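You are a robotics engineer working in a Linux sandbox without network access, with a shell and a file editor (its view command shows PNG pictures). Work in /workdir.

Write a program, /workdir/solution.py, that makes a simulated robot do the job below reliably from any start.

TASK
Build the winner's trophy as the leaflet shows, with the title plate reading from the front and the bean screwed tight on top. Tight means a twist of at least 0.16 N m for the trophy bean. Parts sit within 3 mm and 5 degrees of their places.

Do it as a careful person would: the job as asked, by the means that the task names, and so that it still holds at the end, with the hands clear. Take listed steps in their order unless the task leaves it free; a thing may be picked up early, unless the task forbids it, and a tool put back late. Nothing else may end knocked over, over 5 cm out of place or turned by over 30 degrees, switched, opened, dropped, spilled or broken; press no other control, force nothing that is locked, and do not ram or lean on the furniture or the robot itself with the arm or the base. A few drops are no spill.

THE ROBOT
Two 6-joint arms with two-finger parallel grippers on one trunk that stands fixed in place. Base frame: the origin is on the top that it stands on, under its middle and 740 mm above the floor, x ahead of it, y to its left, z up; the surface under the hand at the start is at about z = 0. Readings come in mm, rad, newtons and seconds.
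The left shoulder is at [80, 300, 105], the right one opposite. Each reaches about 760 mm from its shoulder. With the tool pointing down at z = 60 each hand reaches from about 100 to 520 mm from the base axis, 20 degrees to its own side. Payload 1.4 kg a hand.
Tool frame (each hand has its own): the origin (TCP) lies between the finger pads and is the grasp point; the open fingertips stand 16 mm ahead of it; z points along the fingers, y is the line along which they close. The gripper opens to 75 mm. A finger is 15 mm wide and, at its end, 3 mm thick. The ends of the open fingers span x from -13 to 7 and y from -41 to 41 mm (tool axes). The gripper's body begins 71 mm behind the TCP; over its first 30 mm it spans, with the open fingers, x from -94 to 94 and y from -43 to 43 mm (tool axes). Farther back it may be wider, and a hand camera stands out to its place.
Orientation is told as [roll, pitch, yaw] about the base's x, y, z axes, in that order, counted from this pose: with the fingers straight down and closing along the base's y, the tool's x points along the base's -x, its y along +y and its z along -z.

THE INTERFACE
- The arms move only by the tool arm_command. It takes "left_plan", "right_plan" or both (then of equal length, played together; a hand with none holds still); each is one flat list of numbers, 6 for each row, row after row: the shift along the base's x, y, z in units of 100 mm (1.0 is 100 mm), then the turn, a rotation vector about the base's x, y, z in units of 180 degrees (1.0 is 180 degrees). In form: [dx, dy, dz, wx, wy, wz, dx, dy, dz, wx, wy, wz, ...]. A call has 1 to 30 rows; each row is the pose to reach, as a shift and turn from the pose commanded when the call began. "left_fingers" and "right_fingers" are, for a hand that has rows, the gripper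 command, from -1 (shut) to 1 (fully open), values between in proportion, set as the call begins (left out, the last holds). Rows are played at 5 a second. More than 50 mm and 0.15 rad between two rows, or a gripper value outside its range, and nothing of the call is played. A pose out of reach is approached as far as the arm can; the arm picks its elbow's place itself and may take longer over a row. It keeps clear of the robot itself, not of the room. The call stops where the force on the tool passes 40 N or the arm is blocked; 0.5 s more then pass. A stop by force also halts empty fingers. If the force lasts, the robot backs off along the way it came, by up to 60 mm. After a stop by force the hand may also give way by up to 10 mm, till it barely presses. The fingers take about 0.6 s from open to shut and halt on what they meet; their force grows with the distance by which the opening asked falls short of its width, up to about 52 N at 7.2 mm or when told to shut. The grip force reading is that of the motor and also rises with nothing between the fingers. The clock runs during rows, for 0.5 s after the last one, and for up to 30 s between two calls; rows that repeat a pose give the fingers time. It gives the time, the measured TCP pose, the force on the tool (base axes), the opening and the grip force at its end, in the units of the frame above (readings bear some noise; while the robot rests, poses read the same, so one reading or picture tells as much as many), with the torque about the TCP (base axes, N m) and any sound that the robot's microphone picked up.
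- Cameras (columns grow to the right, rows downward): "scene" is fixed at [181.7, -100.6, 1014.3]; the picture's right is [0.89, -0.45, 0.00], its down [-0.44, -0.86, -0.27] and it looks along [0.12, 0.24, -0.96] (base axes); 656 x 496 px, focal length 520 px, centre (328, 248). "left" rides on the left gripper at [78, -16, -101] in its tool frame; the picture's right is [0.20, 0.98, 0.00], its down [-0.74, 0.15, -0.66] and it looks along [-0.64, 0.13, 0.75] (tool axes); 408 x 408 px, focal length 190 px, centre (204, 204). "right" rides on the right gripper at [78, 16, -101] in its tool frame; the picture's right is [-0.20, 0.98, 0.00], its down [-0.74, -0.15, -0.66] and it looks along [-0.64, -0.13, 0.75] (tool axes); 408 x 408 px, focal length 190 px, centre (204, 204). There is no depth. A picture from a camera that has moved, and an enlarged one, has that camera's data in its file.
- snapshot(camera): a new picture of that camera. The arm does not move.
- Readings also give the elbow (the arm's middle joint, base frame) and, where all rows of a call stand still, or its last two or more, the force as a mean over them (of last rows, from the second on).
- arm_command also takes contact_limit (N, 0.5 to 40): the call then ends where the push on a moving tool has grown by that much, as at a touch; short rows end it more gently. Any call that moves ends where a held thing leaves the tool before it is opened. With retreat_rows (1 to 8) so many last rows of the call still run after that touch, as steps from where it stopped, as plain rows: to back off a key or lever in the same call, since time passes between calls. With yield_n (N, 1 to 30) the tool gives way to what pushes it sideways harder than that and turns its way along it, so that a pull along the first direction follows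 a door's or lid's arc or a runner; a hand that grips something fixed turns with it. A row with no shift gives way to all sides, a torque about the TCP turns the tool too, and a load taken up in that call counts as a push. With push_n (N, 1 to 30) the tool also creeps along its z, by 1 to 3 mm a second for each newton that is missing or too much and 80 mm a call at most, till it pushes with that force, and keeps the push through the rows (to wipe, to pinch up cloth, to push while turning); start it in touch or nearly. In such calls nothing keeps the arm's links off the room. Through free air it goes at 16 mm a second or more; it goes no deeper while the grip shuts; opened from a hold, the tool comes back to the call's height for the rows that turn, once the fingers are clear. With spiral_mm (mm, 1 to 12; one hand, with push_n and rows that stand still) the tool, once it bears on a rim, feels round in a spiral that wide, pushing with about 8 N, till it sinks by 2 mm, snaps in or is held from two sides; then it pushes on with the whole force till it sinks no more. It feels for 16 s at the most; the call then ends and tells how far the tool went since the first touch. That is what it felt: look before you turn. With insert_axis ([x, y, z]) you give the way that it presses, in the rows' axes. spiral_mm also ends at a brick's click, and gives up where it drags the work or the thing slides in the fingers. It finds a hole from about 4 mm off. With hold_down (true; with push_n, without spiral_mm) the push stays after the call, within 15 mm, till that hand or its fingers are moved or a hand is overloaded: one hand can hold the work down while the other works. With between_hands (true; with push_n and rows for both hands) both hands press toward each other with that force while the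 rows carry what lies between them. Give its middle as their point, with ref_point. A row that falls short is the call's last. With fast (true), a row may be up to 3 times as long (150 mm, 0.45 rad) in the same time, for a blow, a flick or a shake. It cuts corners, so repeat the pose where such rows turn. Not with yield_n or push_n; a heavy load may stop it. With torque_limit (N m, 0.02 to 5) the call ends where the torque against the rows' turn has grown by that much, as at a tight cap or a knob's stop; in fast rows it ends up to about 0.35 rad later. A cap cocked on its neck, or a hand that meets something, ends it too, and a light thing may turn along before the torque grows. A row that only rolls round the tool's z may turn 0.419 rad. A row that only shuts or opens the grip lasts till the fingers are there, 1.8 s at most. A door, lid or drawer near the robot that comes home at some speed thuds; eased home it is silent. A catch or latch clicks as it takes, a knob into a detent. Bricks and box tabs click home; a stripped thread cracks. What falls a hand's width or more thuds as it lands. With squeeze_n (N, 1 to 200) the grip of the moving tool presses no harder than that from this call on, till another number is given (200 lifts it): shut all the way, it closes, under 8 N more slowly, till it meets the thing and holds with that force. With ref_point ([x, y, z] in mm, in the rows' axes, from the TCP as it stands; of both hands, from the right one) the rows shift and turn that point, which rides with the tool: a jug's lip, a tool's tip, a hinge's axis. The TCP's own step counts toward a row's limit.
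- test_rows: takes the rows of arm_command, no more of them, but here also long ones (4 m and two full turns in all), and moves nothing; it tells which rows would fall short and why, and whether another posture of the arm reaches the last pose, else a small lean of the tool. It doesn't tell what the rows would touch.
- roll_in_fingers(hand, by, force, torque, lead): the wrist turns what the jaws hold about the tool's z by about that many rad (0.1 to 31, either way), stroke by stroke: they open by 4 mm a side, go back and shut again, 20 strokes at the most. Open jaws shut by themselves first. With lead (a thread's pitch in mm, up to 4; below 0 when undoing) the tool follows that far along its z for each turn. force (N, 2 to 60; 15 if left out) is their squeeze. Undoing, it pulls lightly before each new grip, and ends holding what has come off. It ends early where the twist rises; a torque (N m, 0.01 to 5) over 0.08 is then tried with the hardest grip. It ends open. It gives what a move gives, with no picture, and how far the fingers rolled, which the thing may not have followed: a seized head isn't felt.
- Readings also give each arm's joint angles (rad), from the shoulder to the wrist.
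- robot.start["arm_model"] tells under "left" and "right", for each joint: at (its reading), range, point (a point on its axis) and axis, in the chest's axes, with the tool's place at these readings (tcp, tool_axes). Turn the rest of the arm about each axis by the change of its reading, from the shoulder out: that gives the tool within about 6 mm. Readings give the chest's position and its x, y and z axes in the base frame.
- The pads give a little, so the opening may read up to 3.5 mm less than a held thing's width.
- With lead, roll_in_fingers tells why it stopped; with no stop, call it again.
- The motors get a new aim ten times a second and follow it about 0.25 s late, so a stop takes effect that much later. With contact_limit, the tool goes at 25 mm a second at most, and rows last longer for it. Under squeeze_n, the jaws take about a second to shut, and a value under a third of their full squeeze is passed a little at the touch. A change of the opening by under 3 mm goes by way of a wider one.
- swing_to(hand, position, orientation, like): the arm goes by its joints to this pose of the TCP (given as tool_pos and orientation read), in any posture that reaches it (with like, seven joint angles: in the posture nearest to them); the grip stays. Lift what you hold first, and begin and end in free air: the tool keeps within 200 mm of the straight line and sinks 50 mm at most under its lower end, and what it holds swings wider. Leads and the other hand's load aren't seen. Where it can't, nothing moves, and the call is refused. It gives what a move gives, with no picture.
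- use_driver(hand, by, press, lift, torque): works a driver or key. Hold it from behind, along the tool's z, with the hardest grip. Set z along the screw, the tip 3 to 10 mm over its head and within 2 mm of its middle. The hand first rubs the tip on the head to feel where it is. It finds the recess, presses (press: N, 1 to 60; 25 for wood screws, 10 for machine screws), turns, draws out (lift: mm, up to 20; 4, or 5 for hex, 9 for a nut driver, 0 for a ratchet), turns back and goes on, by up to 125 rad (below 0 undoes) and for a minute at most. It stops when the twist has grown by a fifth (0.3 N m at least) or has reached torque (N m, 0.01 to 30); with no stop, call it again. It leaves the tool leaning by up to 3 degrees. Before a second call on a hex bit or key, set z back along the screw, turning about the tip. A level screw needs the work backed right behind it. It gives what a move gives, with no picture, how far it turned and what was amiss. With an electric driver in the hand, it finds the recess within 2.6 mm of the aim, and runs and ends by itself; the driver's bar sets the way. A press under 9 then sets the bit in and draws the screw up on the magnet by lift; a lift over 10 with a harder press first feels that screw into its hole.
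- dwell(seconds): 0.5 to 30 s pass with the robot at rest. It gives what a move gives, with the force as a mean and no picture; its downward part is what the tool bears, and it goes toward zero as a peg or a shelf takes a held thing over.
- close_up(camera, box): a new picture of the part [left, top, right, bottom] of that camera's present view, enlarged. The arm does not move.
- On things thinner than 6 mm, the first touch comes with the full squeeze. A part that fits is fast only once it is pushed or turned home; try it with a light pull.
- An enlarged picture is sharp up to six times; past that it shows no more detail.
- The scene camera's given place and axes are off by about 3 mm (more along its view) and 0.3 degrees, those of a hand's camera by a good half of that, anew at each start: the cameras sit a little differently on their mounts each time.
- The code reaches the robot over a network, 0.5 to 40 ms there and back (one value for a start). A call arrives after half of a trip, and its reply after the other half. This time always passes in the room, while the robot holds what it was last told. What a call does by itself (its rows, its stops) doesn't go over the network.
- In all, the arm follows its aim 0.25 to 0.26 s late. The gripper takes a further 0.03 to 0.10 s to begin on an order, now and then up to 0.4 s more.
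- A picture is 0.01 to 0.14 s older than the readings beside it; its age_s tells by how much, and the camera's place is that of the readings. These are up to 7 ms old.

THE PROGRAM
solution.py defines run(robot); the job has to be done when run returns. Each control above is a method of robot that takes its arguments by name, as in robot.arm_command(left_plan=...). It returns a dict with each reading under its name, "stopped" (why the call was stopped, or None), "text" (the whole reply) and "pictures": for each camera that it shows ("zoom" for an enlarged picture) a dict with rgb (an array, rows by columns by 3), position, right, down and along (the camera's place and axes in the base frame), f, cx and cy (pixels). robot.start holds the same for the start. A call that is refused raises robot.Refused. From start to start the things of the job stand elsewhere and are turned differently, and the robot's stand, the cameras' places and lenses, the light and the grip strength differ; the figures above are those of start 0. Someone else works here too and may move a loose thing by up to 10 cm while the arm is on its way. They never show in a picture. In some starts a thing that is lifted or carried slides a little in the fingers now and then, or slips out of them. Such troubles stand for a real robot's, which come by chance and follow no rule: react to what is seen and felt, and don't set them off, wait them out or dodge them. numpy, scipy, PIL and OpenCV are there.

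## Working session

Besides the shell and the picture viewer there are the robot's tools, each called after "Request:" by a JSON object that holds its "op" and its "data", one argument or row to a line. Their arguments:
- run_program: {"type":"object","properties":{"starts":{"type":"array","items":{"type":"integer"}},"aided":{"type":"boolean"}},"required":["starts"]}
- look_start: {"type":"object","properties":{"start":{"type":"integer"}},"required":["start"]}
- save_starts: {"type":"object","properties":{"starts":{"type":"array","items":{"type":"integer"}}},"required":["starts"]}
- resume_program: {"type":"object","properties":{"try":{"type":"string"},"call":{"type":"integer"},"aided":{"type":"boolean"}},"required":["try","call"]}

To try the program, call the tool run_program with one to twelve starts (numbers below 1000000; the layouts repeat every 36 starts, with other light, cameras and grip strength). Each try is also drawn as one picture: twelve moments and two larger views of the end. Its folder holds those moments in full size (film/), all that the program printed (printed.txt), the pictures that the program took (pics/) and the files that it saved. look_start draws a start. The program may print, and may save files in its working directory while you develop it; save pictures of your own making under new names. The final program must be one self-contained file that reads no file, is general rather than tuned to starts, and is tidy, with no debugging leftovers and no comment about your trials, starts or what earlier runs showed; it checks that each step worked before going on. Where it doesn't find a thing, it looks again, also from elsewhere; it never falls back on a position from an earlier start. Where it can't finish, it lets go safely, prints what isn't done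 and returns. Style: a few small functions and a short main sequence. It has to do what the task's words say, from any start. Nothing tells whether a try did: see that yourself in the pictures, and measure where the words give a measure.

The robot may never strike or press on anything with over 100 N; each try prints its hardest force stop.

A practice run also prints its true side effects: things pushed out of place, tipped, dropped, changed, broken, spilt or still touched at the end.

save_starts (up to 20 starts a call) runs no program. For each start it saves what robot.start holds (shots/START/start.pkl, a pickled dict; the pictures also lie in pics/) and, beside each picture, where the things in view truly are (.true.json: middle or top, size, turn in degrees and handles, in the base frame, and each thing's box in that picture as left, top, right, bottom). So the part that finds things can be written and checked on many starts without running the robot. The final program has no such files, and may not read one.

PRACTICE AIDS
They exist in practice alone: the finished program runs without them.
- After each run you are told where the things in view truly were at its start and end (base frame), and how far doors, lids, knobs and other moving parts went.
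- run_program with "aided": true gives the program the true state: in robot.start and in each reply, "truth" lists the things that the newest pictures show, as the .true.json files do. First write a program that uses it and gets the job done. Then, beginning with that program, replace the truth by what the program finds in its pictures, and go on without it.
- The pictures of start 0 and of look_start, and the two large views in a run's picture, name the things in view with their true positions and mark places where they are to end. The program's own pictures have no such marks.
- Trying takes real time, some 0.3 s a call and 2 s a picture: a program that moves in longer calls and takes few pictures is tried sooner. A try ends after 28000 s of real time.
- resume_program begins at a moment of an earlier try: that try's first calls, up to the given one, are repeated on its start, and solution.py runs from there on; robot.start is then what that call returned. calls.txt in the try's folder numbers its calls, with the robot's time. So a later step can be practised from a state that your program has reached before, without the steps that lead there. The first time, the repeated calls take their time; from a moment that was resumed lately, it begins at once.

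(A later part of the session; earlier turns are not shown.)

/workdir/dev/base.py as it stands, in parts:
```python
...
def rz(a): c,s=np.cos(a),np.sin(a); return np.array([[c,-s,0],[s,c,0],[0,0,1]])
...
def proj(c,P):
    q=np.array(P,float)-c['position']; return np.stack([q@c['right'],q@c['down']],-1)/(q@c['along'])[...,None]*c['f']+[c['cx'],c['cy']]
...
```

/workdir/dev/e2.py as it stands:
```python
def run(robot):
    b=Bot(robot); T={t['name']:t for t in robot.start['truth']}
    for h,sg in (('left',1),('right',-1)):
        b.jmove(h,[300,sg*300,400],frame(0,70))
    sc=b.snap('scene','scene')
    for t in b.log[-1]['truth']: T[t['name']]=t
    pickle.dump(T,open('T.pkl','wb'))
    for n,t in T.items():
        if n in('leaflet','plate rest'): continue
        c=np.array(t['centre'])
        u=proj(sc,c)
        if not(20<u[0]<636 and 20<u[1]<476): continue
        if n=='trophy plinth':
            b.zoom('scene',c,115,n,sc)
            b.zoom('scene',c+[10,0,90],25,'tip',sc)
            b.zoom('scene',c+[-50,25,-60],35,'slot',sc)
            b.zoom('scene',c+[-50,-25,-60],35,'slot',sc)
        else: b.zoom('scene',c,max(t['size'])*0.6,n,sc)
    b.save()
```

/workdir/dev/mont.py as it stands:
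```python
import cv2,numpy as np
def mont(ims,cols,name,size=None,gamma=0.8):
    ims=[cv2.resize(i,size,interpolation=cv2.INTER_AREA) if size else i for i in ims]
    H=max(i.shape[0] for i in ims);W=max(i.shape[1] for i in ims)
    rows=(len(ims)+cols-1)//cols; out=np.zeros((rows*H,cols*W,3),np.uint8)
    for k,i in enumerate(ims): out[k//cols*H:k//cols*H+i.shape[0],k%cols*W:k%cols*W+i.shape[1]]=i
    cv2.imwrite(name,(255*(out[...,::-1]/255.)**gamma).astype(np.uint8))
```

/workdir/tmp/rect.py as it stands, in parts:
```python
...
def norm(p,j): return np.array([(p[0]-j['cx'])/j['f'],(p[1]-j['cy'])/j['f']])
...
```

Request:
{"op": "run_program", "data": {
  "starts": [35,3,9],
  "aided": true
}}

```text
start 35: the program ran to its end; ended at 6 s after 16 calls; force stops 0; side effects: none; picture: runs/007_start35/film.png
truly, at the start (base frame, mm): title plate middle [322.0, 55.0, 26.0], turned -115.0 degrees; trophy foot middle [144.0, -425.0, 9.0], turned 63.0 degrees; trophy column middle [323.0, 180.0, 17.0], turned -66.0 degrees; trophy collar middle [369.0, -162.0, 6.0], turned 97.0 degrees; trophy stem middle [248.0, 215.0, 10.0], turned 70.0 degrees; trophy saucer middle [263.0, -247.0, 10.0], turned 168.0 degrees; trophy cup middle [360.0, 293.0, 19.0], turned -95.0 degrees; trophy lid middle [373.0, -246.0, 9.0], turned 140.0 degrees; trophy bean middle [292.0, -349.0, 29.0], turned 130.0 degrees; trophy plinth middle [240.0, -100.0, 105.0], turned -90.0 degrees; plate rest middle [322.0, 55.0, 9.0], turned -115.0 degrees; leaflet middle [546.0, 35.0, 133.0], turned -85.0 degrees
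truly, at the end (base frame, mm): trophy foot middle [144.0, -425.0, 9.0], turned 63.0 degrees; trophy column middle [323.0, 180.0, 17.0], turned -66.0 degrees; trophy collar middle [369.0, -162.0, 6.0], turned 97.0 degrees; trophy stem middle [248.0, 215.0, 10.0], turned 70.0 degrees; trophy saucer middle [263.0, -247.0, 10.0], turned 168.0 degrees; trophy cup middle [360.0, 293.0, 19.0], turned -95.0 degrees; trophy lid middle [373.0, -246.0, 9.0], turned 140.0 degrees; trophy bean middle [292.0, -349.0, 29.0], turned 130.0 degrees; trophy plinth middle [240.0, -100.0, 105.0], turned -90.0 degrees

start 3: the program ran to its end; ended at 6 s after 16 calls; force stops 0; side effects: none; picture: runs/007_start3/film.png
truly, at the start (base frame, mm): title plate middle [308.0, 39.0, 26.0], turned -123.0 degrees; trophy foot middle [378.0, -636.0, 9.0], turned -132.0 degrees; trophy column middle [391.0, -12.0, 17.0], turned 107.0 degrees; trophy collar middle [408.0, -465.0, 6.0], turned 53.0 degrees; trophy stem middle [440.0, 225.0, 10.0], turned 95.0 degrees; trophy saucer middle [128.0, -173.0, 10.0], turned -106.0 degrees; trophy cup middle [125.0, 58.0, 19.0], turned 123.0 degrees; trophy lid middle [268.0, -334.0, 9.0], turned -112.0 degrees; trophy bean middle [479.0, -324.0, 29.0], turned 44.0 degrees; trophy plinth middle [290.0, -150.0, 105.0], turned -90.0 degrees; plate rest middle [308.0, 39.0, 9.0], turned -123.0 degrees; leaflet middle [643.0, -96.0, 133.0], turned -90.0 degrees
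truly, at the end (base frame, mm): title plate middle [308.0, 39.0, 26.0], turned -123.0 degrees; trophy foot middle [378.0, -636.0, 9.0], turned -132.0 degrees; trophy column middle [391.0, -12.0, 17.0], turned 107.0 degrees; trophy collar middle [408.0, -465.0, 6.0], turned 53.0 degrees; trophy stem middle [440.0, 225.0, 10.0], turned 95.0 degrees; trophy saucer middle [128.0, -173.0, 10.0], turned -106.0 degrees; trophy cup middle [125.0, 58.0, 19.0], turned 123.0 degrees; trophy lid middle [268.0, -334.0, 9.0], turned -112.0 degrees; trophy bean middle [479.0, -324.0, 29.0], turned 44.0 degrees; trophy plinth middle [290.0, -150.0, 105.0], turned -90.0 degrees

start 9: the program ran to its end; ended at 6 s after 16 calls; force stops 0; side effects: none; picture: runs/007_start9/film.png
truly, at the start (base frame, mm): title plate middle [261.0, 313.0, 26.0], turned -94.0 degrees; trophy foot middle [60.0, -145.0, 9.0], turned 178.0 degrees; trophy column middle [369.0, 70.0, 17.0], turned -135.0 degrees; trophy collar middle [348.0, -223.0, 6.0], turned -21.0 degrees; trophy stem middle [403.0, 273.0, 10.0], turned 163.0 degrees; trophy saucer middle [22.0, 117.0, 10.0], turned -148.0 degrees; trophy cup middle [387.0, 368.0, 19.0], turned -124.0 degrees; trophy lid middle [309.0, -377.0, 9.0], turned 89.0 degrees; trophy bean middle [429.0, -203.0, 29.0], turned -174.0 degrees; plate rest middle [261.0, 313.0, 9.0], turned -94.0 degrees; trophy plinth middle [240.0, 100.0, 105.0], turned -90.0 degrees; leaflet middle [594.0, 94.0, 133.0], turned -79.0 degrees
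truly, at the end (base frame, mm): title plate middle [261.0, 313.0, 26.0], turned -94.0 degrees; trophy foot middle [60.0, -145.0, 9.0], turned 178.0 degrees; trophy column middle [369.0, 70.0, 17.0], turned -135.0 degrees; trophy collar middle [348.0, -223.0, 6.0], turned -21.0 degrees; trophy stem middle [403.0, 273.0, 10.0], turned 163.0 degrees; trophy saucer middle [22.0, 117.0, 10.0], turned -148.0 degrees; trophy cup middle [387.0, 368.0, 19.0], turned -124.0 degrees; trophy lid middle [309.0, -377.0, 9.0], turned 89.0 degrees; trophy bean middle [429.0, -203.0, 29.0], turned -174.0 degrees; plate rest middle [261.0, 313.0, 9.0], turned -94.0 degrees; trophy plinth middle [240.0, 100.0, 105.0], turned -90.0 degrees
```

```bash
cd /workdir; python3 -c "
import pickle,sys; sys.path.insert(0,'dev'); from mont import *
for s in (35,3,9):
  L=pickle.load(open(f'runs/007_start{s}/log.pkl','rb'))
  print([(l['tag'],l['pic']['f']) for l in L])
  mont([l['pic']['rgb'][:,80:576] for l in L[1:]],5,f'tmp/z{s}.png',(380,380))
"
```

```text
[('scene', 609.5), ('title plate', 4955.8), ('trophy foot', 4650.9), ('trophy column', 9751.8), ('trophy collar', 9447.1), ('trophy stem', 9751.8), ('trophy saucer', 4085.2), ('trophy cup', 6717.9), ('trophy lid', 6298.0), ('trophy bean', 5398.3), ('trophy plinth', 1925.5), ('tip', 8637.3), ('slot', 6298.0), ('slot', 6169.5)]
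[('scene', 681.4), ('title plate', 4567.1), ('trophy foot', 10561.3), ('trophy column', 10902.0), ('trophy collar', 10902.0), ('trophy stem', 10902.0), ('trophy saucer', 5280.7), ('trophy cup', 4828.0), ('trophy lid', 8665.7), ('trophy bean', 9134.1), ('trophy plinth', 2283.5), ('tip', 9940.1), ('slot', 7510.3), ('slot', 7680.9)]
[('scene', 680.7), ('title plate', 4964.8), ('trophy foot', 7672.9), ('trophy column', 10890.5), ('trophy collar', 10890.5), ('trophy stem', 10890.5), ('trophy saucer', 5115.2), ('trophy cup', 5922.9), ('trophy lid', 7672.9), ('trophy bean', 7672.9), ('trophy plinth', 2150.4), ('tip', 8884.4), ('slot', 7339.3), ('slot', 7339.3)]
```

View /workdir/tmp/z35.png

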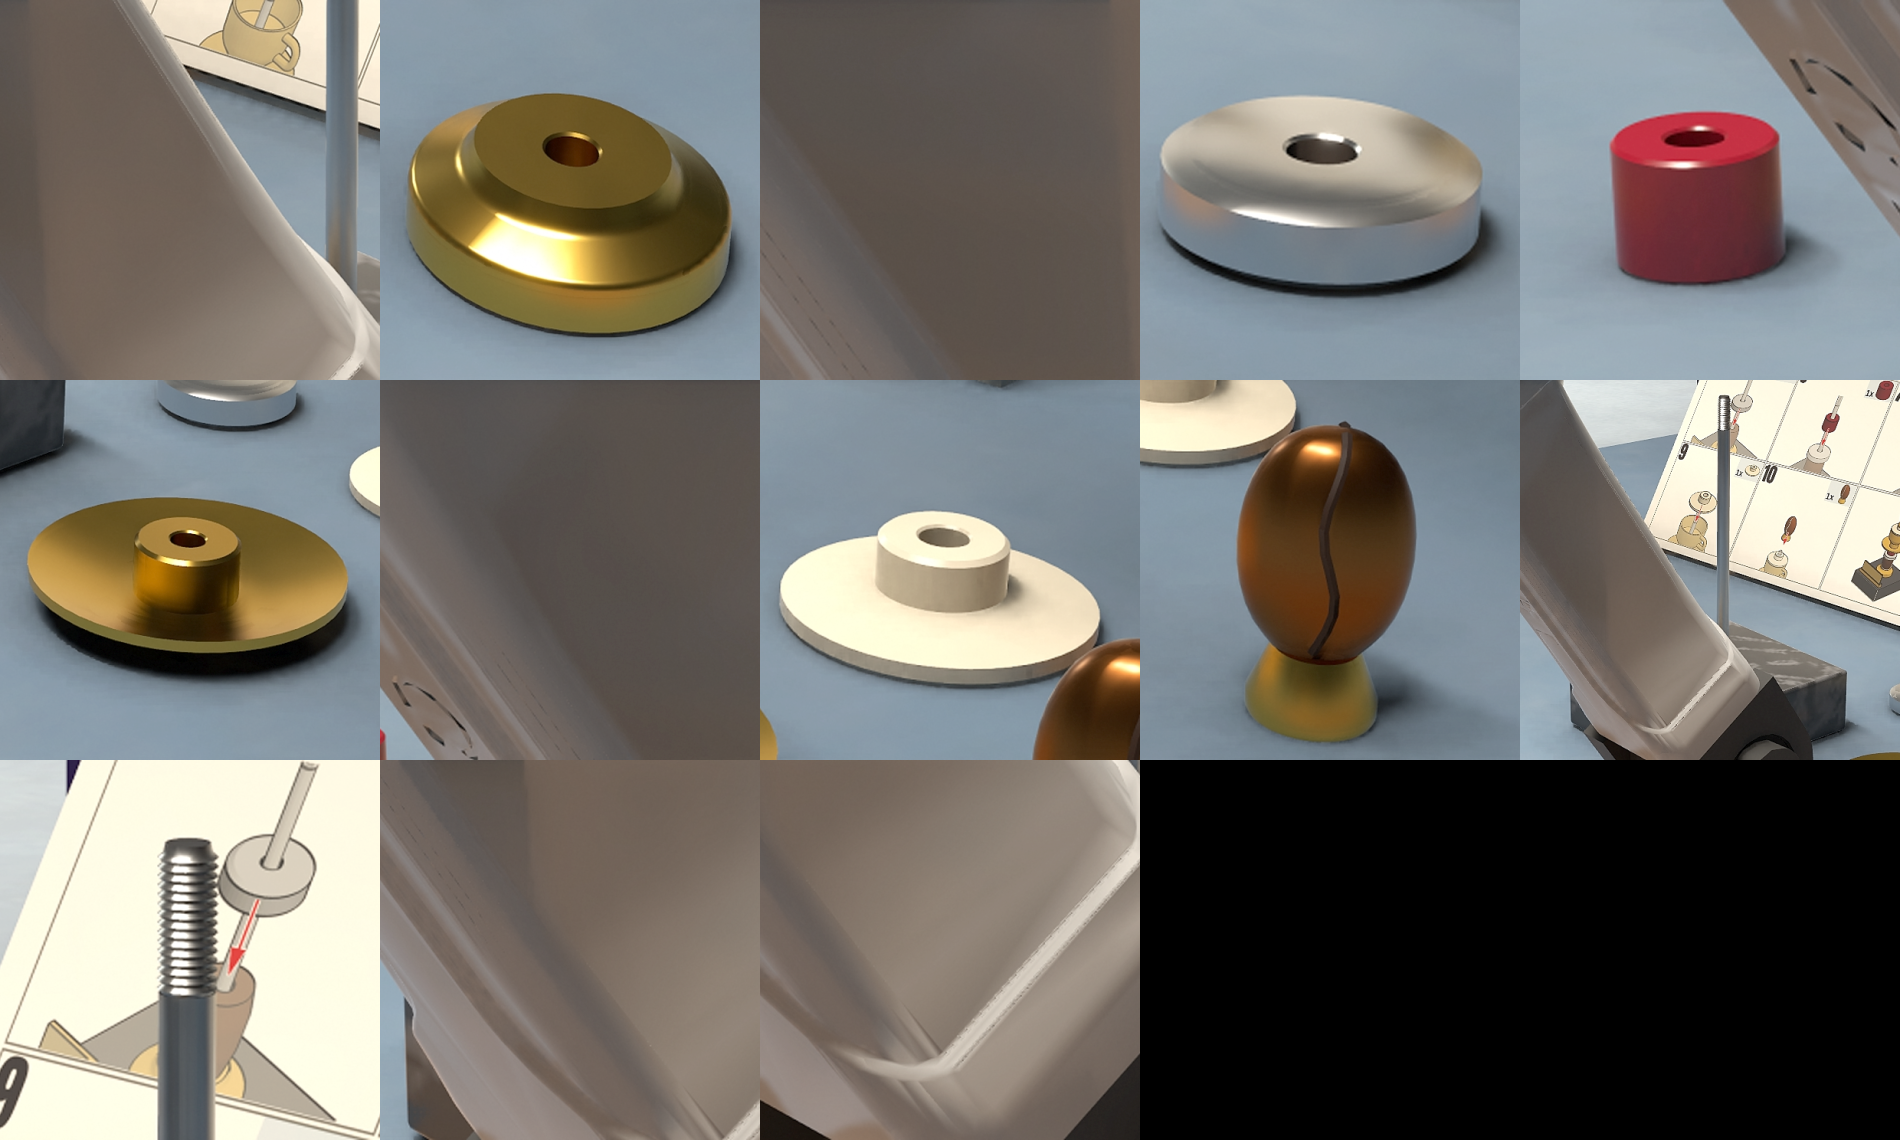

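View /workdir/tmp/z3.png

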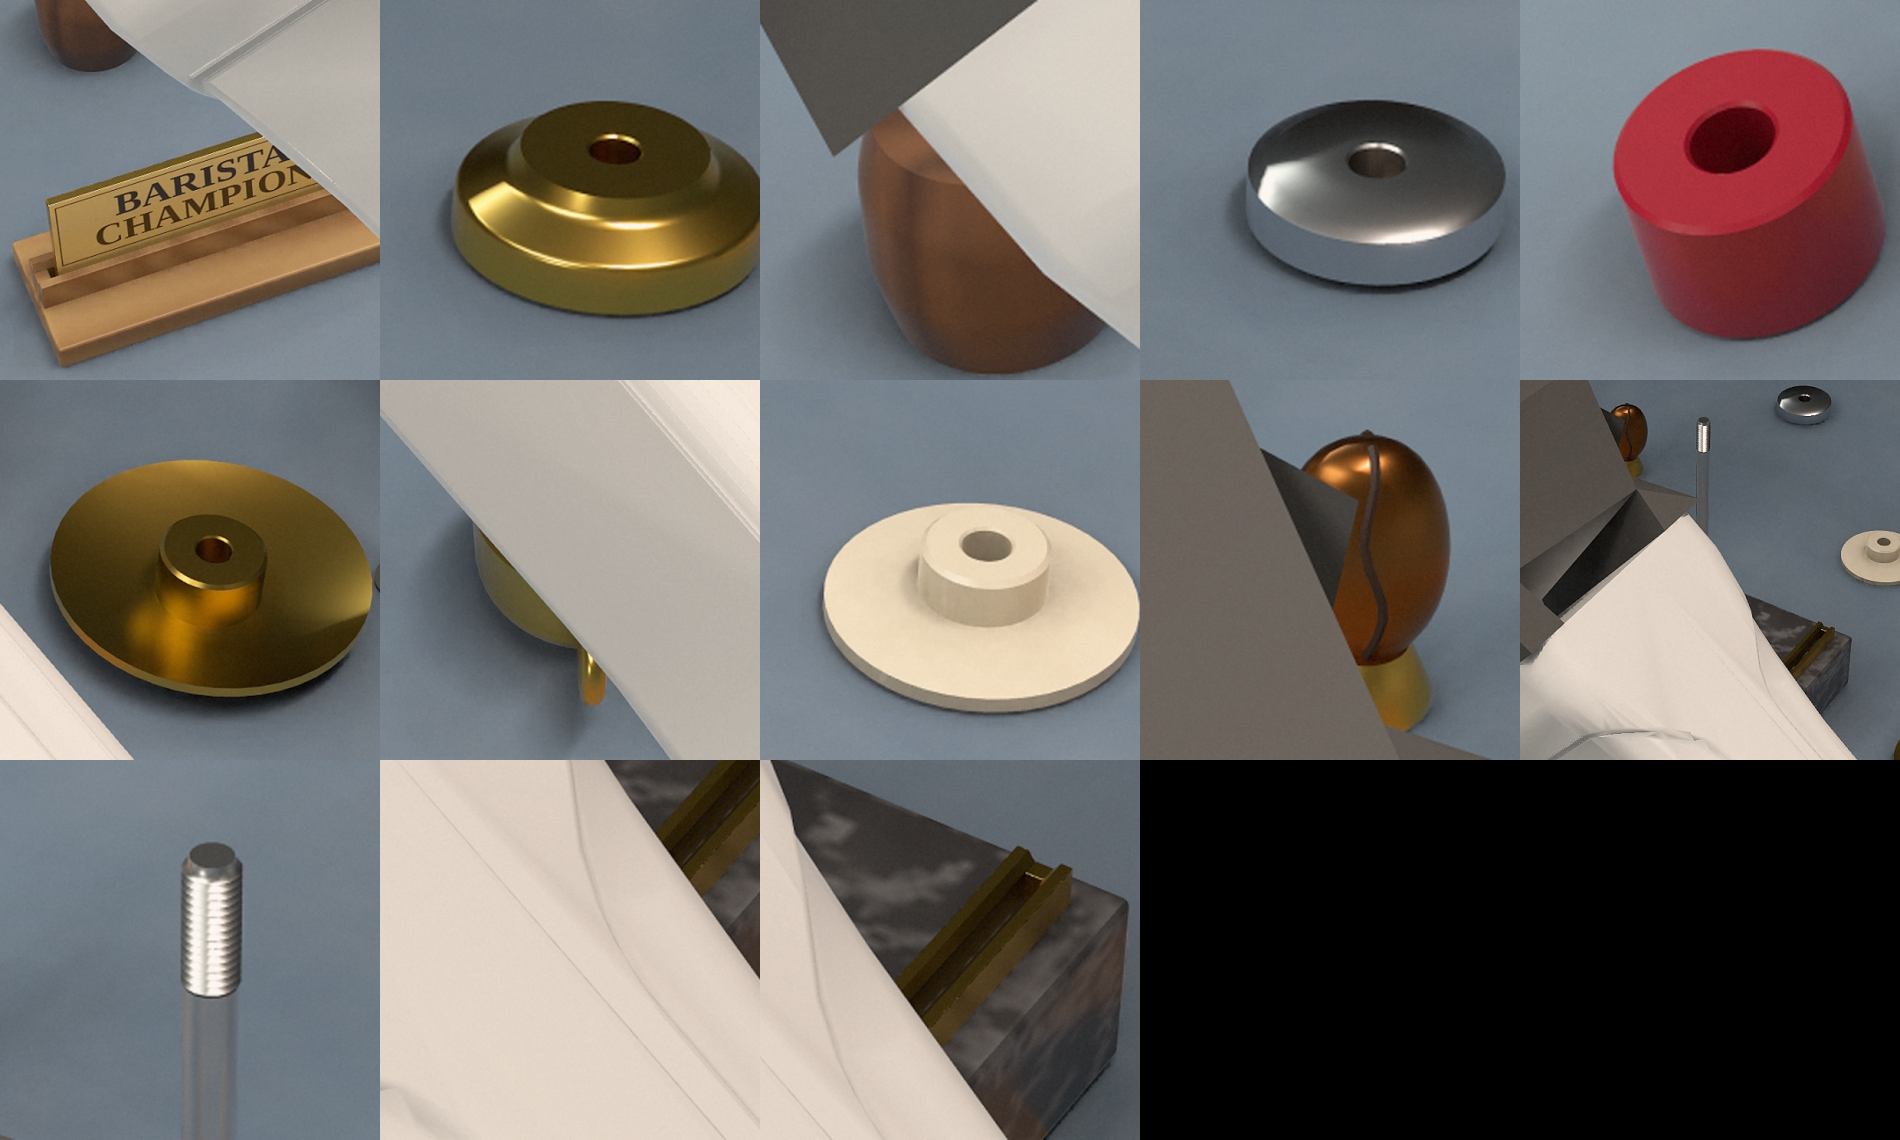

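```bash
cd /workdir; sed -i 's/b.jmove(h,\[300,sg\*300,400\],frame(0,70))/b.jmove(h,[430,sg*330,300],frame(0,45))/' dev/e2.py; cat dev/base.py dev/e2.py > solution.py
```

```text
(no output)
```

Request:
{"op": "run_program", "data": {
  "starts": [35,18,27,4],
  "aided": true
}}

```text
start 35: the program ran to its end; ended at 5 s after 16 calls; force stops 0; side effects: none; picture: runs/008_start35/film.png
truly, at the start (base frame, mm): title plate middle [322.0, 55.0, 26.0], turned -115.0 degrees; trophy foot middle [144.0, -425.0, 9.0], turned 63.0 degrees; trophy column middle [323.0, 180.0, 17.0], turned -66.0 degrees; trophy collar middle [369.0, -162.0, 6.0], turned 97.0 degrees; trophy stem middle [248.0, 215.0, 10.0], turned 70.0 degrees; trophy saucer middle [263.0, -247.0, 10.0], turned 168.0 degrees; trophy cup middle [360.0, 293.0, 19.0], turned -95.0 degrees; trophy lid middle [373.0, -246.0, 9.0], turned 140.0 degrees; trophy bean middle [292.0, -349.0, 29.0], turned 130.0 degrees; trophy plinth middle [240.0, -100.0, 105.0], turned -90.0 degrees; plate rest middle [322.0, 55.0, 9.0], turned -115.0 degrees; leaflet middle [546.0, 35.0, 133.0], turned -85.0 degrees
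truly, at the end (base frame, mm): trophy foot middle [144.0, -425.0, 9.0], turned 63.0 degrees; trophy column middle [323.0, 180.0, 17.0], turned -66.0 degrees; trophy collar middle [369.0, -162.0, 6.0], turned 97.0 degrees; trophy stem middle [248.0, 215.0, 10.0], turned 70.0 degrees; trophy saucer middle [263.0, -247.0, 10.0], turned 168.0 degrees; trophy cup middle [360.0, 293.0, 19.0], turned -95.0 degrees; trophy lid middle [373.0, -246.0, 9.0], turned 140.0 degrees; trophy bean middle [292.0, -349.0, 29.0], turned 130.0 degrees; leaflet middle [546.0, 35.0, 133.0], turned -85.0 degrees; trophy plinth middle [240.0, -100.0, 105.0], turned -90.0 degrees; plate rest middle [322.0, 55.0, 9.0], turned -115.0 degrees

start 18: the program ran to its end; ended at 4 s after 16 calls; force stops 0; side effects: none; picture: runs/008_start18/film.png
truly, at the start (base frame, mm): title plate middle [361.0, 156.0, 26.0], turned -97.0 degrees; trophy foot middle [223.0, -456.0, 9.0], turned -156.0 degrees; trophy column middle [262.0, 224.0, 17.0], turned 116.0 degrees; trophy collar middle [433.0, 27.0, 6.0], turned 65.0 degrees; trophy stem middle [321.0, 375.0, 10.0], turned 106.0 degrees; trophy saucer middle [123.0, -149.0, 10.0], turned -36.0 degrees; trophy cup middle [496.0, 251.0, 19.0], turned -7.0 degrees; trophy lid middle [319.0, -180.0, 9.0], turned 157.0 degrees; trophy bean middle [163.0, -527.0, 29.0], turned 121.0 degrees; plate rest middle [361.0, 156.0, 9.0], turned -97.0 degrees; leaflet middle [633.0, -160.0, 133.0], turned -96.0 degrees; trophy plinth middle [290.0, -50.0, 105.0], turned -90.0 degrees
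truly, at the end (base frame, mm): title plate middle [361.0, 156.0, 26.0], turned -97.0 degrees; trophy foot middle [223.0, -456.0, 9.0], turned -156.0 degrees; trophy column middle [262.0, 224.0, 17.0], turned 116.0 degrees; trophy collar middle [433.0, 27.0, 6.0], turned 65.0 degrees; trophy stem middle [321.0, 375.0, 10.0], turned 106.0 degrees; trophy saucer middle [123.0, -149.0, 10.0], turned -36.0 degrees; trophy cup middle [496.0, 251.0, 19.0], turned -7.0 degrees; trophy lid middle [319.0, -180.0, 9.0], turned 157.0 degrees; trophy bean middle [163.0, -527.0, 29.0], turned 121.0 degrees; plate rest middle [361.0, 156.0, 9.0], turned -97.0 degrees; leaflet middle [633.0, -160.0, 133.0], turned -96.0 degrees; trophy plinth middle [290.0, -50.0, 105.0], turned -90.0 degrees

start 27: the program ran to its end; ended at 4 s after 16 calls; force stops 0; side effects: none; picture: runs/008_start27/film.png
truly, at the start (base frame, mm): title plate middle [295.0, 100.0, 26.0], turned -104.0 degrees; trophy foot middle [257.0, -327.0, 9.0], turned 44.0 degrees; trophy column middle [420.0, -168.0, 17.0], turned 153.0 degrees; trophy collar middle [336.0, -182.0, 6.0], turned 130.0 degrees; trophy stem middle [452.0, 372.0, 10.0], turned 27.0 degrees; trophy saucer middle [95.0, -106.0, 10.0], turned 33.0 degrees; trophy cup middle [116.0, 16.0, 19.0], turned 112.0 degrees; trophy lid middle [417.0, -433.0, 9.0], turned 156.0 degrees; trophy bean middle [528.0, -430.0, 29.0], turned -79.0 degrees; plate rest middle [295.0, 100.0, 9.0], turned -104.0 degrees; leaflet middle [586.0, -124.0, 133.0], turned -92.0 degrees; trophy plinth middle [290.0, -50.0, 105.0], turned -90.0 degrees
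truly, at the end (base frame, mm): title plate middle [295.0, 100.0, 26.0], turned -104.0 degrees; trophy foot middle [257.0, -327.0, 9.0], turned 44.0 degrees; trophy column middle [420.0, -168.0, 17.0], turned 153.0 degrees; trophy collar middle [336.0, -182.0, 6.0], turned 130.0 degrees; trophy stem middle [452.0, 372.0, 10.0], turned 27.0 degrees; trophy saucer middle [95.0, -106.0, 10.0], turned 33.0 degrees; trophy cup middle [116.0, 16.0, 19.0], turned 112.0 degrees; trophy lid middle [417.0, -433.0, 9.0], turned 156.0 degrees; trophy bean middle [528.0, -430.0, 29.0], turned -79.0 degrees; leaflet middle [586.0, -124.0, 133.0], turned -92.0 degrees; plate rest middle [295.0, 100.0, 9.0], turned -104.0 degrees; trophy plinth middle [290.0, -50.0, 105.0], turned -90.0 degrees

start 4: the program ran to its end; ended at 4 s after 16 calls; force stops 0; side effects: none; picture: runs/008_start4/film.png
truly, at the start (base frame, mm): title plate middle [368.0, 276.0, 26.0], turned -95.0 degrees; trophy foot middle [474.0, -68.0, 9.0], turned 172.0 degrees; trophy column middle [300.0, 223.0, 17.0], turned -68.0 degrees; trophy collar middle [379.0, -88.0, 6.0], turned 57.0 degrees; trophy stem middle [421.0, 87.0, 10.0], turned 166.0 degrees; trophy saucer middle [354.0, -346.0, 10.0], turned -143.0 degrees; trophy cup middle [502.0, 201.0, 19.0], turned -106.0 degrees; trophy lid middle [260.0, -143.0, 9.0], turned -75.0 degrees; trophy bean middle [409.0, -247.0, 29.0], turned -104.0 degrees; plate rest middle [368.0, 276.0, 9.0], turned -95.0 degrees; trophy plinth middle [290.0, 50.0, 105.0], turned -90.0 degrees; leaflet middle [663.0, -30.0, 133.0], turned -88.0 degrees
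truly, at the end (base frame, mm): title plate middle [368.0, 276.0, 26.0], turned -95.0 degrees; trophy foot middle [474.0, -68.0, 9.0], turned 172.0 degrees; trophy column middle [300.0, 223.0, 17.0], turned -68.0 degrees; trophy collar middle [379.0, -88.0, 6.0], turned 57.0 degrees; trophy stem middle [421.0, 87.0, 10.0], turned 166.0 degrees; trophy saucer middle [354.0, -346.0, 10.0], turned -143.0 degrees; trophy cup middle [502.0, 201.0, 19.0], turned -106.0 degrees; trophy lid middle [260.0, -143.0, 9.0], turned -75.0 degrees; trophy bean middle [409.0, -247.0, 29.0], turned -104.0 degrees; plate rest middle [368.0, 276.0, 9.0], turned -95.0 degrees; trophy plinth middle [290.0, 50.0, 105.0], turned -90.0 degrees; leaflet middle [663.0, -30.0, 133.0], turned -88.0 degrees
```

```bash
cd /workdir; python3 -c "
import pickle,sys; sys.path.insert(0,'dev'); from mont import *
ims=[]
for s in (35,18,27,4):
  L=pickle.load(open(f'runs/008_start{s}/log.pkl','rb'))
  print([(i,l['tag']) for i,l in enumerate(L)])
  ims+=[l['pic']['rgb'][:,80:576] for l in L[1:]]+[np.zeros((496,496,3),np.uint8)]*(14-len(L))
mont(ims,13,f'tmp/a.png',(140,140))
"
```

```text
[(0, 'scene'), (1, 'title plate'), (2, 'trophy foot'), (3, 'trophy column'), (4, 'trophy collar'), (5, 'trophy stem'), (6, 'trophy saucer'), (7, 'trophy cup'), (8, 'trophy lid'), (9, 'trophy bean'), (10, 'trophy plinth'), (11, 'tip'), (12, 'slot'), (13, 'slot')]
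[(0, 'scene'), (1, 'title plate'), (2, 'trophy foot'), (3, 'trophy column'), (4, 'trophy collar'), (5, 'trophy stem'), (6, 'trophy saucer'), (7, 'trophy cup'), (8, 'trophy lid'), (9, 'trophy bean'), (10, 'trophy plinth'), (11, 'tip'), (12, 'slot'), (13, 'slot')]
[(0, 'scene'), (1, 'title plate'), (2, 'trophy foot'), (3, 'trophy column'), (4, 'trophy collar'), (5, 'trophy stem'), (6, 'trophy saucer'), (7, 'trophy cup'), (8, 'trophy lid'), (9, 'trophy bean'), (10, 'trophy plinth'), (11, 'tip'), (12, 'slot'), (13, 'slot')]
[(0, 'scene'), (1, 'title plate'), (2, 'trophy foot'), (3, 'trophy column'), (4, 'trophy collar'), (5, 'trophy stem'), (6, 'trophy saucer'), (7, 'trophy cup'), (8, 'trophy lid'), (9, 'trophy bean'), (10, 'trophy plinth'), (11, 'tip'), (12, 'slot'), (13, 'slot')]
```

View /workdir/tmp/a.png

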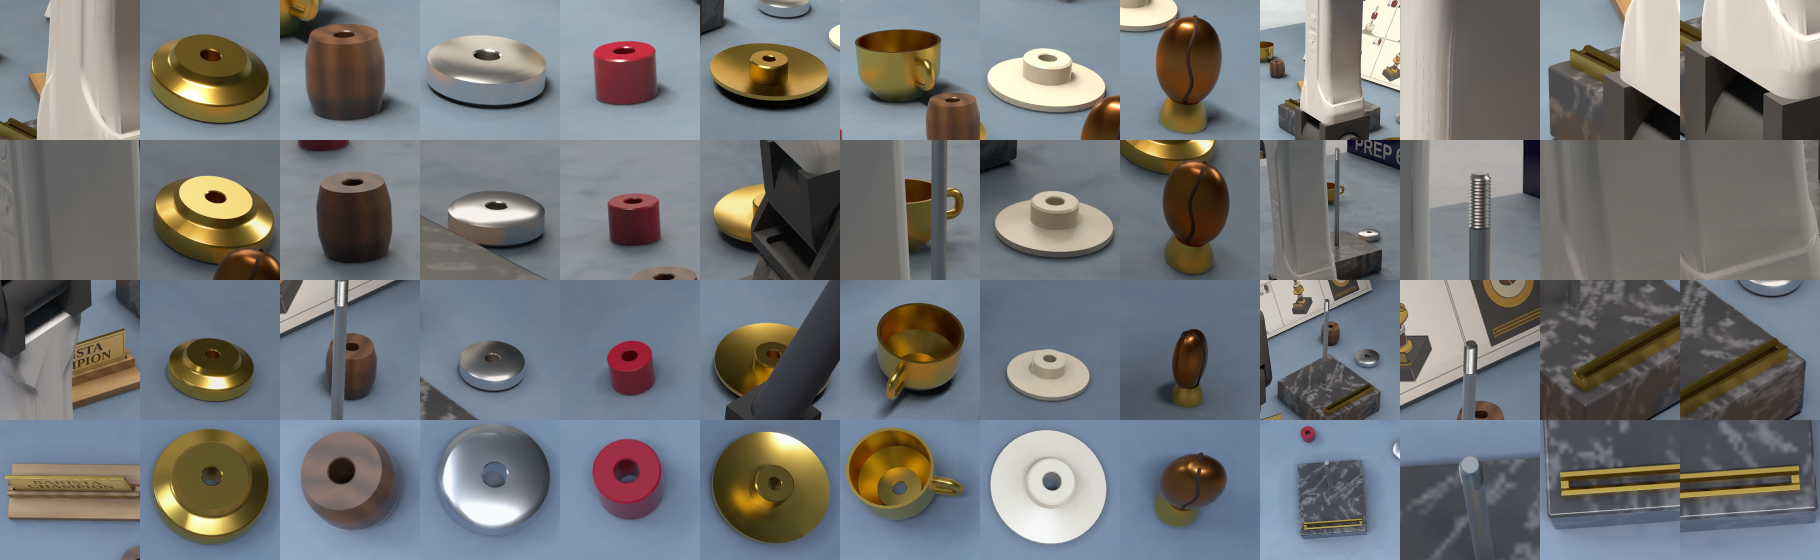

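```bash
cd /workdir; cat > dev/fit0.py <<'EOF'
import numpy as np, cv2, pickle, sys
from scipy.ndimage import gaussian_filter1d
from scipy.optimize import least_squares
sys.path.insert(0,'/workdir/dev')
from base import *
from mont import mont
def lathe(*prof,n=96,sy=1):
    a=np.linspace(0,2*np.pi,n,endpoint=False)
    return np.concatenate([np.c_[r*np.cos(a),sy*r*np.sin(a),np.full(n,z)] for r,z in prof])
def box(x0,x1,y0,y1,z0,z1): return np.array([(x,y,z) for x in(x0,x1) for y in(y0,y1) for z in(z0,z1)],float)
def feat(rgb):
    l=np.log(rgb.astype(np.float32)+15)
    return np.dstack([l.mean(2),1.5*(l[...,0]-l[...,2]),1.5*(l[...,1]-(l[...,0]+l[...,2])/2)])
def outline(solids,rims,pr,step=5):
    """returns list of (piece, i, j, t) and normals"""
    uv=[pr(P) for P in solids+rims]; hs=[cv2.convexHull(u.astype(np.float32),returnPoints=False).ravel() for u in uv]
    S=[];N=[];off=0
    for k,(u,h) in enumerate(zip(uv,hs)):
        a,b=h,np.roll(h,-1); d=u[b]-u[a]; l=np.linalg.norm(d,axis=1); c=np.r_[0,np.cumsum(l)]
        s=np.arange(step/2,c[-1],step); e=np.searchsorted(c,s)-1; t=(s-c[e])/l[e]
        p=u[a[e]]+d[e]*t[:,None]; n=np.c_[d[e,1],-d[e,0]]/l[e,None]; keep=np.ones(len(p),bool)
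        if k<len(solids):
            for m in range(len(solids)):
                if m!=k:
                    H=uv[m][hs[m]].astype(np.float32); keep&=np.array([cv2.pointPolygonTest(H,tuple(map(float,x)),True)<-1 for x in p],bool)
        S.append(np.c_[a[e]+off,b[e]+off,t][keep]);N.append(n[keep]); off+=len(u)
    return np.concatenate(S),np.concatenate(N)
def pts(solids,rims,S):
    P=np.concatenate(solids+rims); return P[S[:,0].astype(int)]*(1-S[:,2:])+P[S[:,1].astype(int)]*S[:,2:]
def edges(F,p,n,L,sig=1.2):
    d=np.arange(-L,L+.1,.5); t=np.c_[-n[:,1],n[:,0]]; prof=0
    for o in(-2,-1,0,1,2):
        q=(p[:,None]+d[None,:,None]*n[:,None]+o*t[:,None]-0.5).astype(np.float32)
        prof=prof+cv2.remap(F,q[...,0],q[...,1],cv2.INTER_LINEAR,borderMode=cv2.BORDER_REPLICATE)/5
    g=np.linalg.norm(gaussian_filter1d(prof,2*sig,axis=1,order=1,mode='nearest'),axis=2)*2
    return d,g
def fit(views,model,x0,prior,sched=(14,10,7,5,4,3,2.5,2,2),step=5):
    """views: list of pics; model(x,k)->(solids,rims) in world"""
    x=np.array(x0,float); x0=x.copy(); Fs=[feat(v['rgb']) for v in views]
    for sg in sched:
        data=[]
        for k,v in enumerate(views):
            so,ri=model(x,k); S,N=outline(so,ri,lambda P:proj(v,P),step); p=proj(v,pts(so,ri,S)); H,W=v['rgb'].shape[:2]
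            m=(p[:,0]>3)&(p[:,0]<W-3)&(p[:,1]>3)&(p[:,1]<H-3); S,N,p=S[m],N[m],p[m]
            d,g=edges(Fs[k],p,N,3*sg)
            pk=np.zeros_like(g,bool); pk[:,1:-1]=(g[:,1:-1]>=g[:,:-2])&(g[:,1:-1]>g[:,2:])
            sc=pk*g/(g+0.08)*np.exp(-d**2/2/sg**2); j=sc.argmax(1); w=sc.max(1)
            i=np.arange(len(j)); j=np.clip(j,1,len(d)-2); a,b,c=g[i,j-1],g[i,j],g[i,j+1]; dd=d[j]+0.25*np.clip((a-c)/(a-2*b+c-1e-9),-1,1)
            data.append((S,N,p+dd[:,None]*N,np.sqrt(w)))
        def res(x):
            out=[]
            for k,(S,N,q,w) in enumerate(data):
                so,ri=model(x,k); out.append(w*((proj(views[k],pts(so,ri,S))-q)*N).sum(1))
            return np.concatenate(out+[(x-x0)/prior*0.3])
        r=least_squares(res,x,loss='soft_l1',f_scale=sg/4,x_scale=prior,max_nfev=8); x=r.x
    return x,data,np.median(np.abs(r.fun))
def draw(v,so,ri,step=5):
    im=v['rgb'].copy(); S,N=outline(so,ri,lambda P:proj(v,P),step)
    for p in proj(v,pts(so,ri,S)): cv2.circle(im,(int(p[0]*16-8),int(p[1]*16-8)),16,(0,255,0),-1,cv2.LINE_AA,4)
    return im
EOF
cat > dev/shapes0.py <<'EOF'
from fit0 import *
def load(run,i):
    L=pickle.load(open(f'/workdir/runs/{run}/log.pkl','rb')); T=pickle.load(open(f'/workdir/runs/{run}/T.pkl','rb')); l=L[i]
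    return l['pic'],T[l['tag'] if l['tag'] in T else 'trophy plinth']
V={'foot':[('008_start35',2),('008_start18',2),('008_start27',2),('008_start4',2),('007_start3',2)],
'column':[('008_start35',3),('008_start18',3),('008_start4',3)],
'collar':[('008_start35',4),('008_start18',4),('008_start27',4),('008_start4',4),('007_start3',4)],
'stem':[('008_start35',5),('008_start18',5),('008_start27',5),('008_start4',5),('007_start3',5)],
'saucer':[('008_start35',6),('007_start3',6),('008_start4',6)],
'cup':[('008_start35',7),('008_start27',7),('008_start4',7)],
'lid':[('008_start35',8),('008_start18',8),('008_start27',8),('008_start4',8),('007_start3',8)],
'bean':[('008_start35',9),('008_start18',9),('008_start27',9),('008_start4',9)]}
M={'foot':([28,9,20,14,16.5,4.8],lambda a:([lathe((a[0],0.3),(a[0],a[1]),(a[2],a[3]),(a[4],18))],[lathe((a[4],18)),lathe((a[5],18))])),
'column':([13,16,17,4.8],lambda a:([lathe((a[0],0),(a[1],8.5),(a[2],17),(a[1],25.5),(a[0],34))],[lathe((a[0],34)),lathe((a[3],34))])),
'collar':([21,2,10,4.8],lambda a:([lathe((a[0],a[1]),(a[0],a[2]),(10,12))],[lathe((a[0],a[2])),lathe((a[3],12))])),
'stem':([13,19,4.8],lambda a:([lathe((a[0],0.5),(a[0],a[1]),(a[0]-1,20))],[lathe((a[0]-.5,19.5)),lathe((a[2],20))])),
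'saucer':([42,6,9,13,4.8],lambda a:([lathe((a[0],a[1]),(a[0],a[2]),(15,0)),lathe((a[3]+.5,5),(a[3]+.5,19),(a[3],20))],[lathe((a[0],a[2])),lathe((a[3],20)),lathe((a[4],20))])),
'cup':([29,27,16,14,26],lambda a:([lathe((a[0],38),(a[1],a[2]),(a[3],0))],[lathe((a[0],38)),lathe((a[4],38))])),
'lid':([29,0.3,3,11.5,4.8],lambda a:([lathe((a[0],a[1]),(a[0],a[2]),(12,7)),lathe((a[3]+.8,7),(a[3]+.8,16),(a[3],17))],[lathe((a[0],a[2])),lathe((a[3],17)),lathe((a[4],17))])),
'bean':([11.5,7.5,15.5,11,35,22],lambda a:([lathe((a[0],0.5),(a[1],14)),lathe(*[(a[2]*np.cos(t),a[4]+a[5]*np.sin(t)) for t in np.linspace(-1.5,1.5,21)],sy=a[3]/a[2])],[]))}
ims=[]
for n in sys.argv[1:]:
    vs,ts=zip(*[load(*v) for v in V[n]]); a0,f=M[n]; na=len(a0)
    def model(x,k):
        so,ri=f(x[:na]); t=ts[k]; R=rz(np.radians(t['yaw'])); c=np.array(t['centre'])*[1,1,0]-(R@[10,0,0] if n=='cup' else 0)+np.r_[x[na+2*k:na+2*k+2],0]
        return [P@R.T+c for P in so],[P@R.T+c for P in ri]
    x=np.r_[a0,np.zeros(2*len(vs))]
    for k,v in enumerate(vs):   # coarse shift
        F=cv2.GaussianBlur(feat(v['rgb']),(0,0),3); gx=cv2.Sobel(F,-1,1,0);gy=cv2.Sobel(F,-1,0,1)
        so,ri=model(x,k); S,N=outline(so,ri,lambda P:proj(v,P)); X=pts(so,ri,S); best=(-1,)
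        for dx in np.arange(-22,22,.7):
            for dy in np.arange(-22,22,.7):
                p=np.clip(proj(v,X+[dx,dy,0]).astype(int),0,[655,495]); g=np.linalg.norm(gx[p[:,1],p[:,0]]*N[:,:1]+gy[p[:,1],p[:,0]]*N[:,1:],axis=1)
                best=max(best,((g/(g+.3)).mean(),dx,dy))
        x[na+2*k:na+2*k+2]=best[1:]
    x,data,m=fit(vs,model,x,np.r_[np.full(na,1.),np.full(2*len(vs),5.)])
    print(n,x[:na],m)
    ims+=[draw(v,*model(x,k),step=8)[:,80:576] for k,v in enumerate(vs)][:2]
mont(ims,4,'/workdir/tmp/a.png')
EOF
cd dev; time python3 shapes0.py foot column collar stem saucer cup lid bean
```

```text
foot [27.7   9.64 20.   14.   16.96  5.13] 0.4295429280226539
column [14.51 16.6  16.94  5.12] 0.4027325372864714
collar [20.99  2.33 10.4   4.56] 0.3147955284308404
stem [12.98 18.92  5.01] 0.6577007682280612
saucer [41.9   9.63 12.8  14.    4.69] 0.2347576008369502
cup [28.89 26.83 13.19 16.   26.91] 0.5805449153405151
lid [29.02  1.73  4.75 12.15  4.6 ] 0.37973589684077785
bean [11.69  8.37 15.89 10.77 34.98 24.32] 0.45398511163736693
real	0m39.836s
user	0m36.854s
sys	0m0.567s
```

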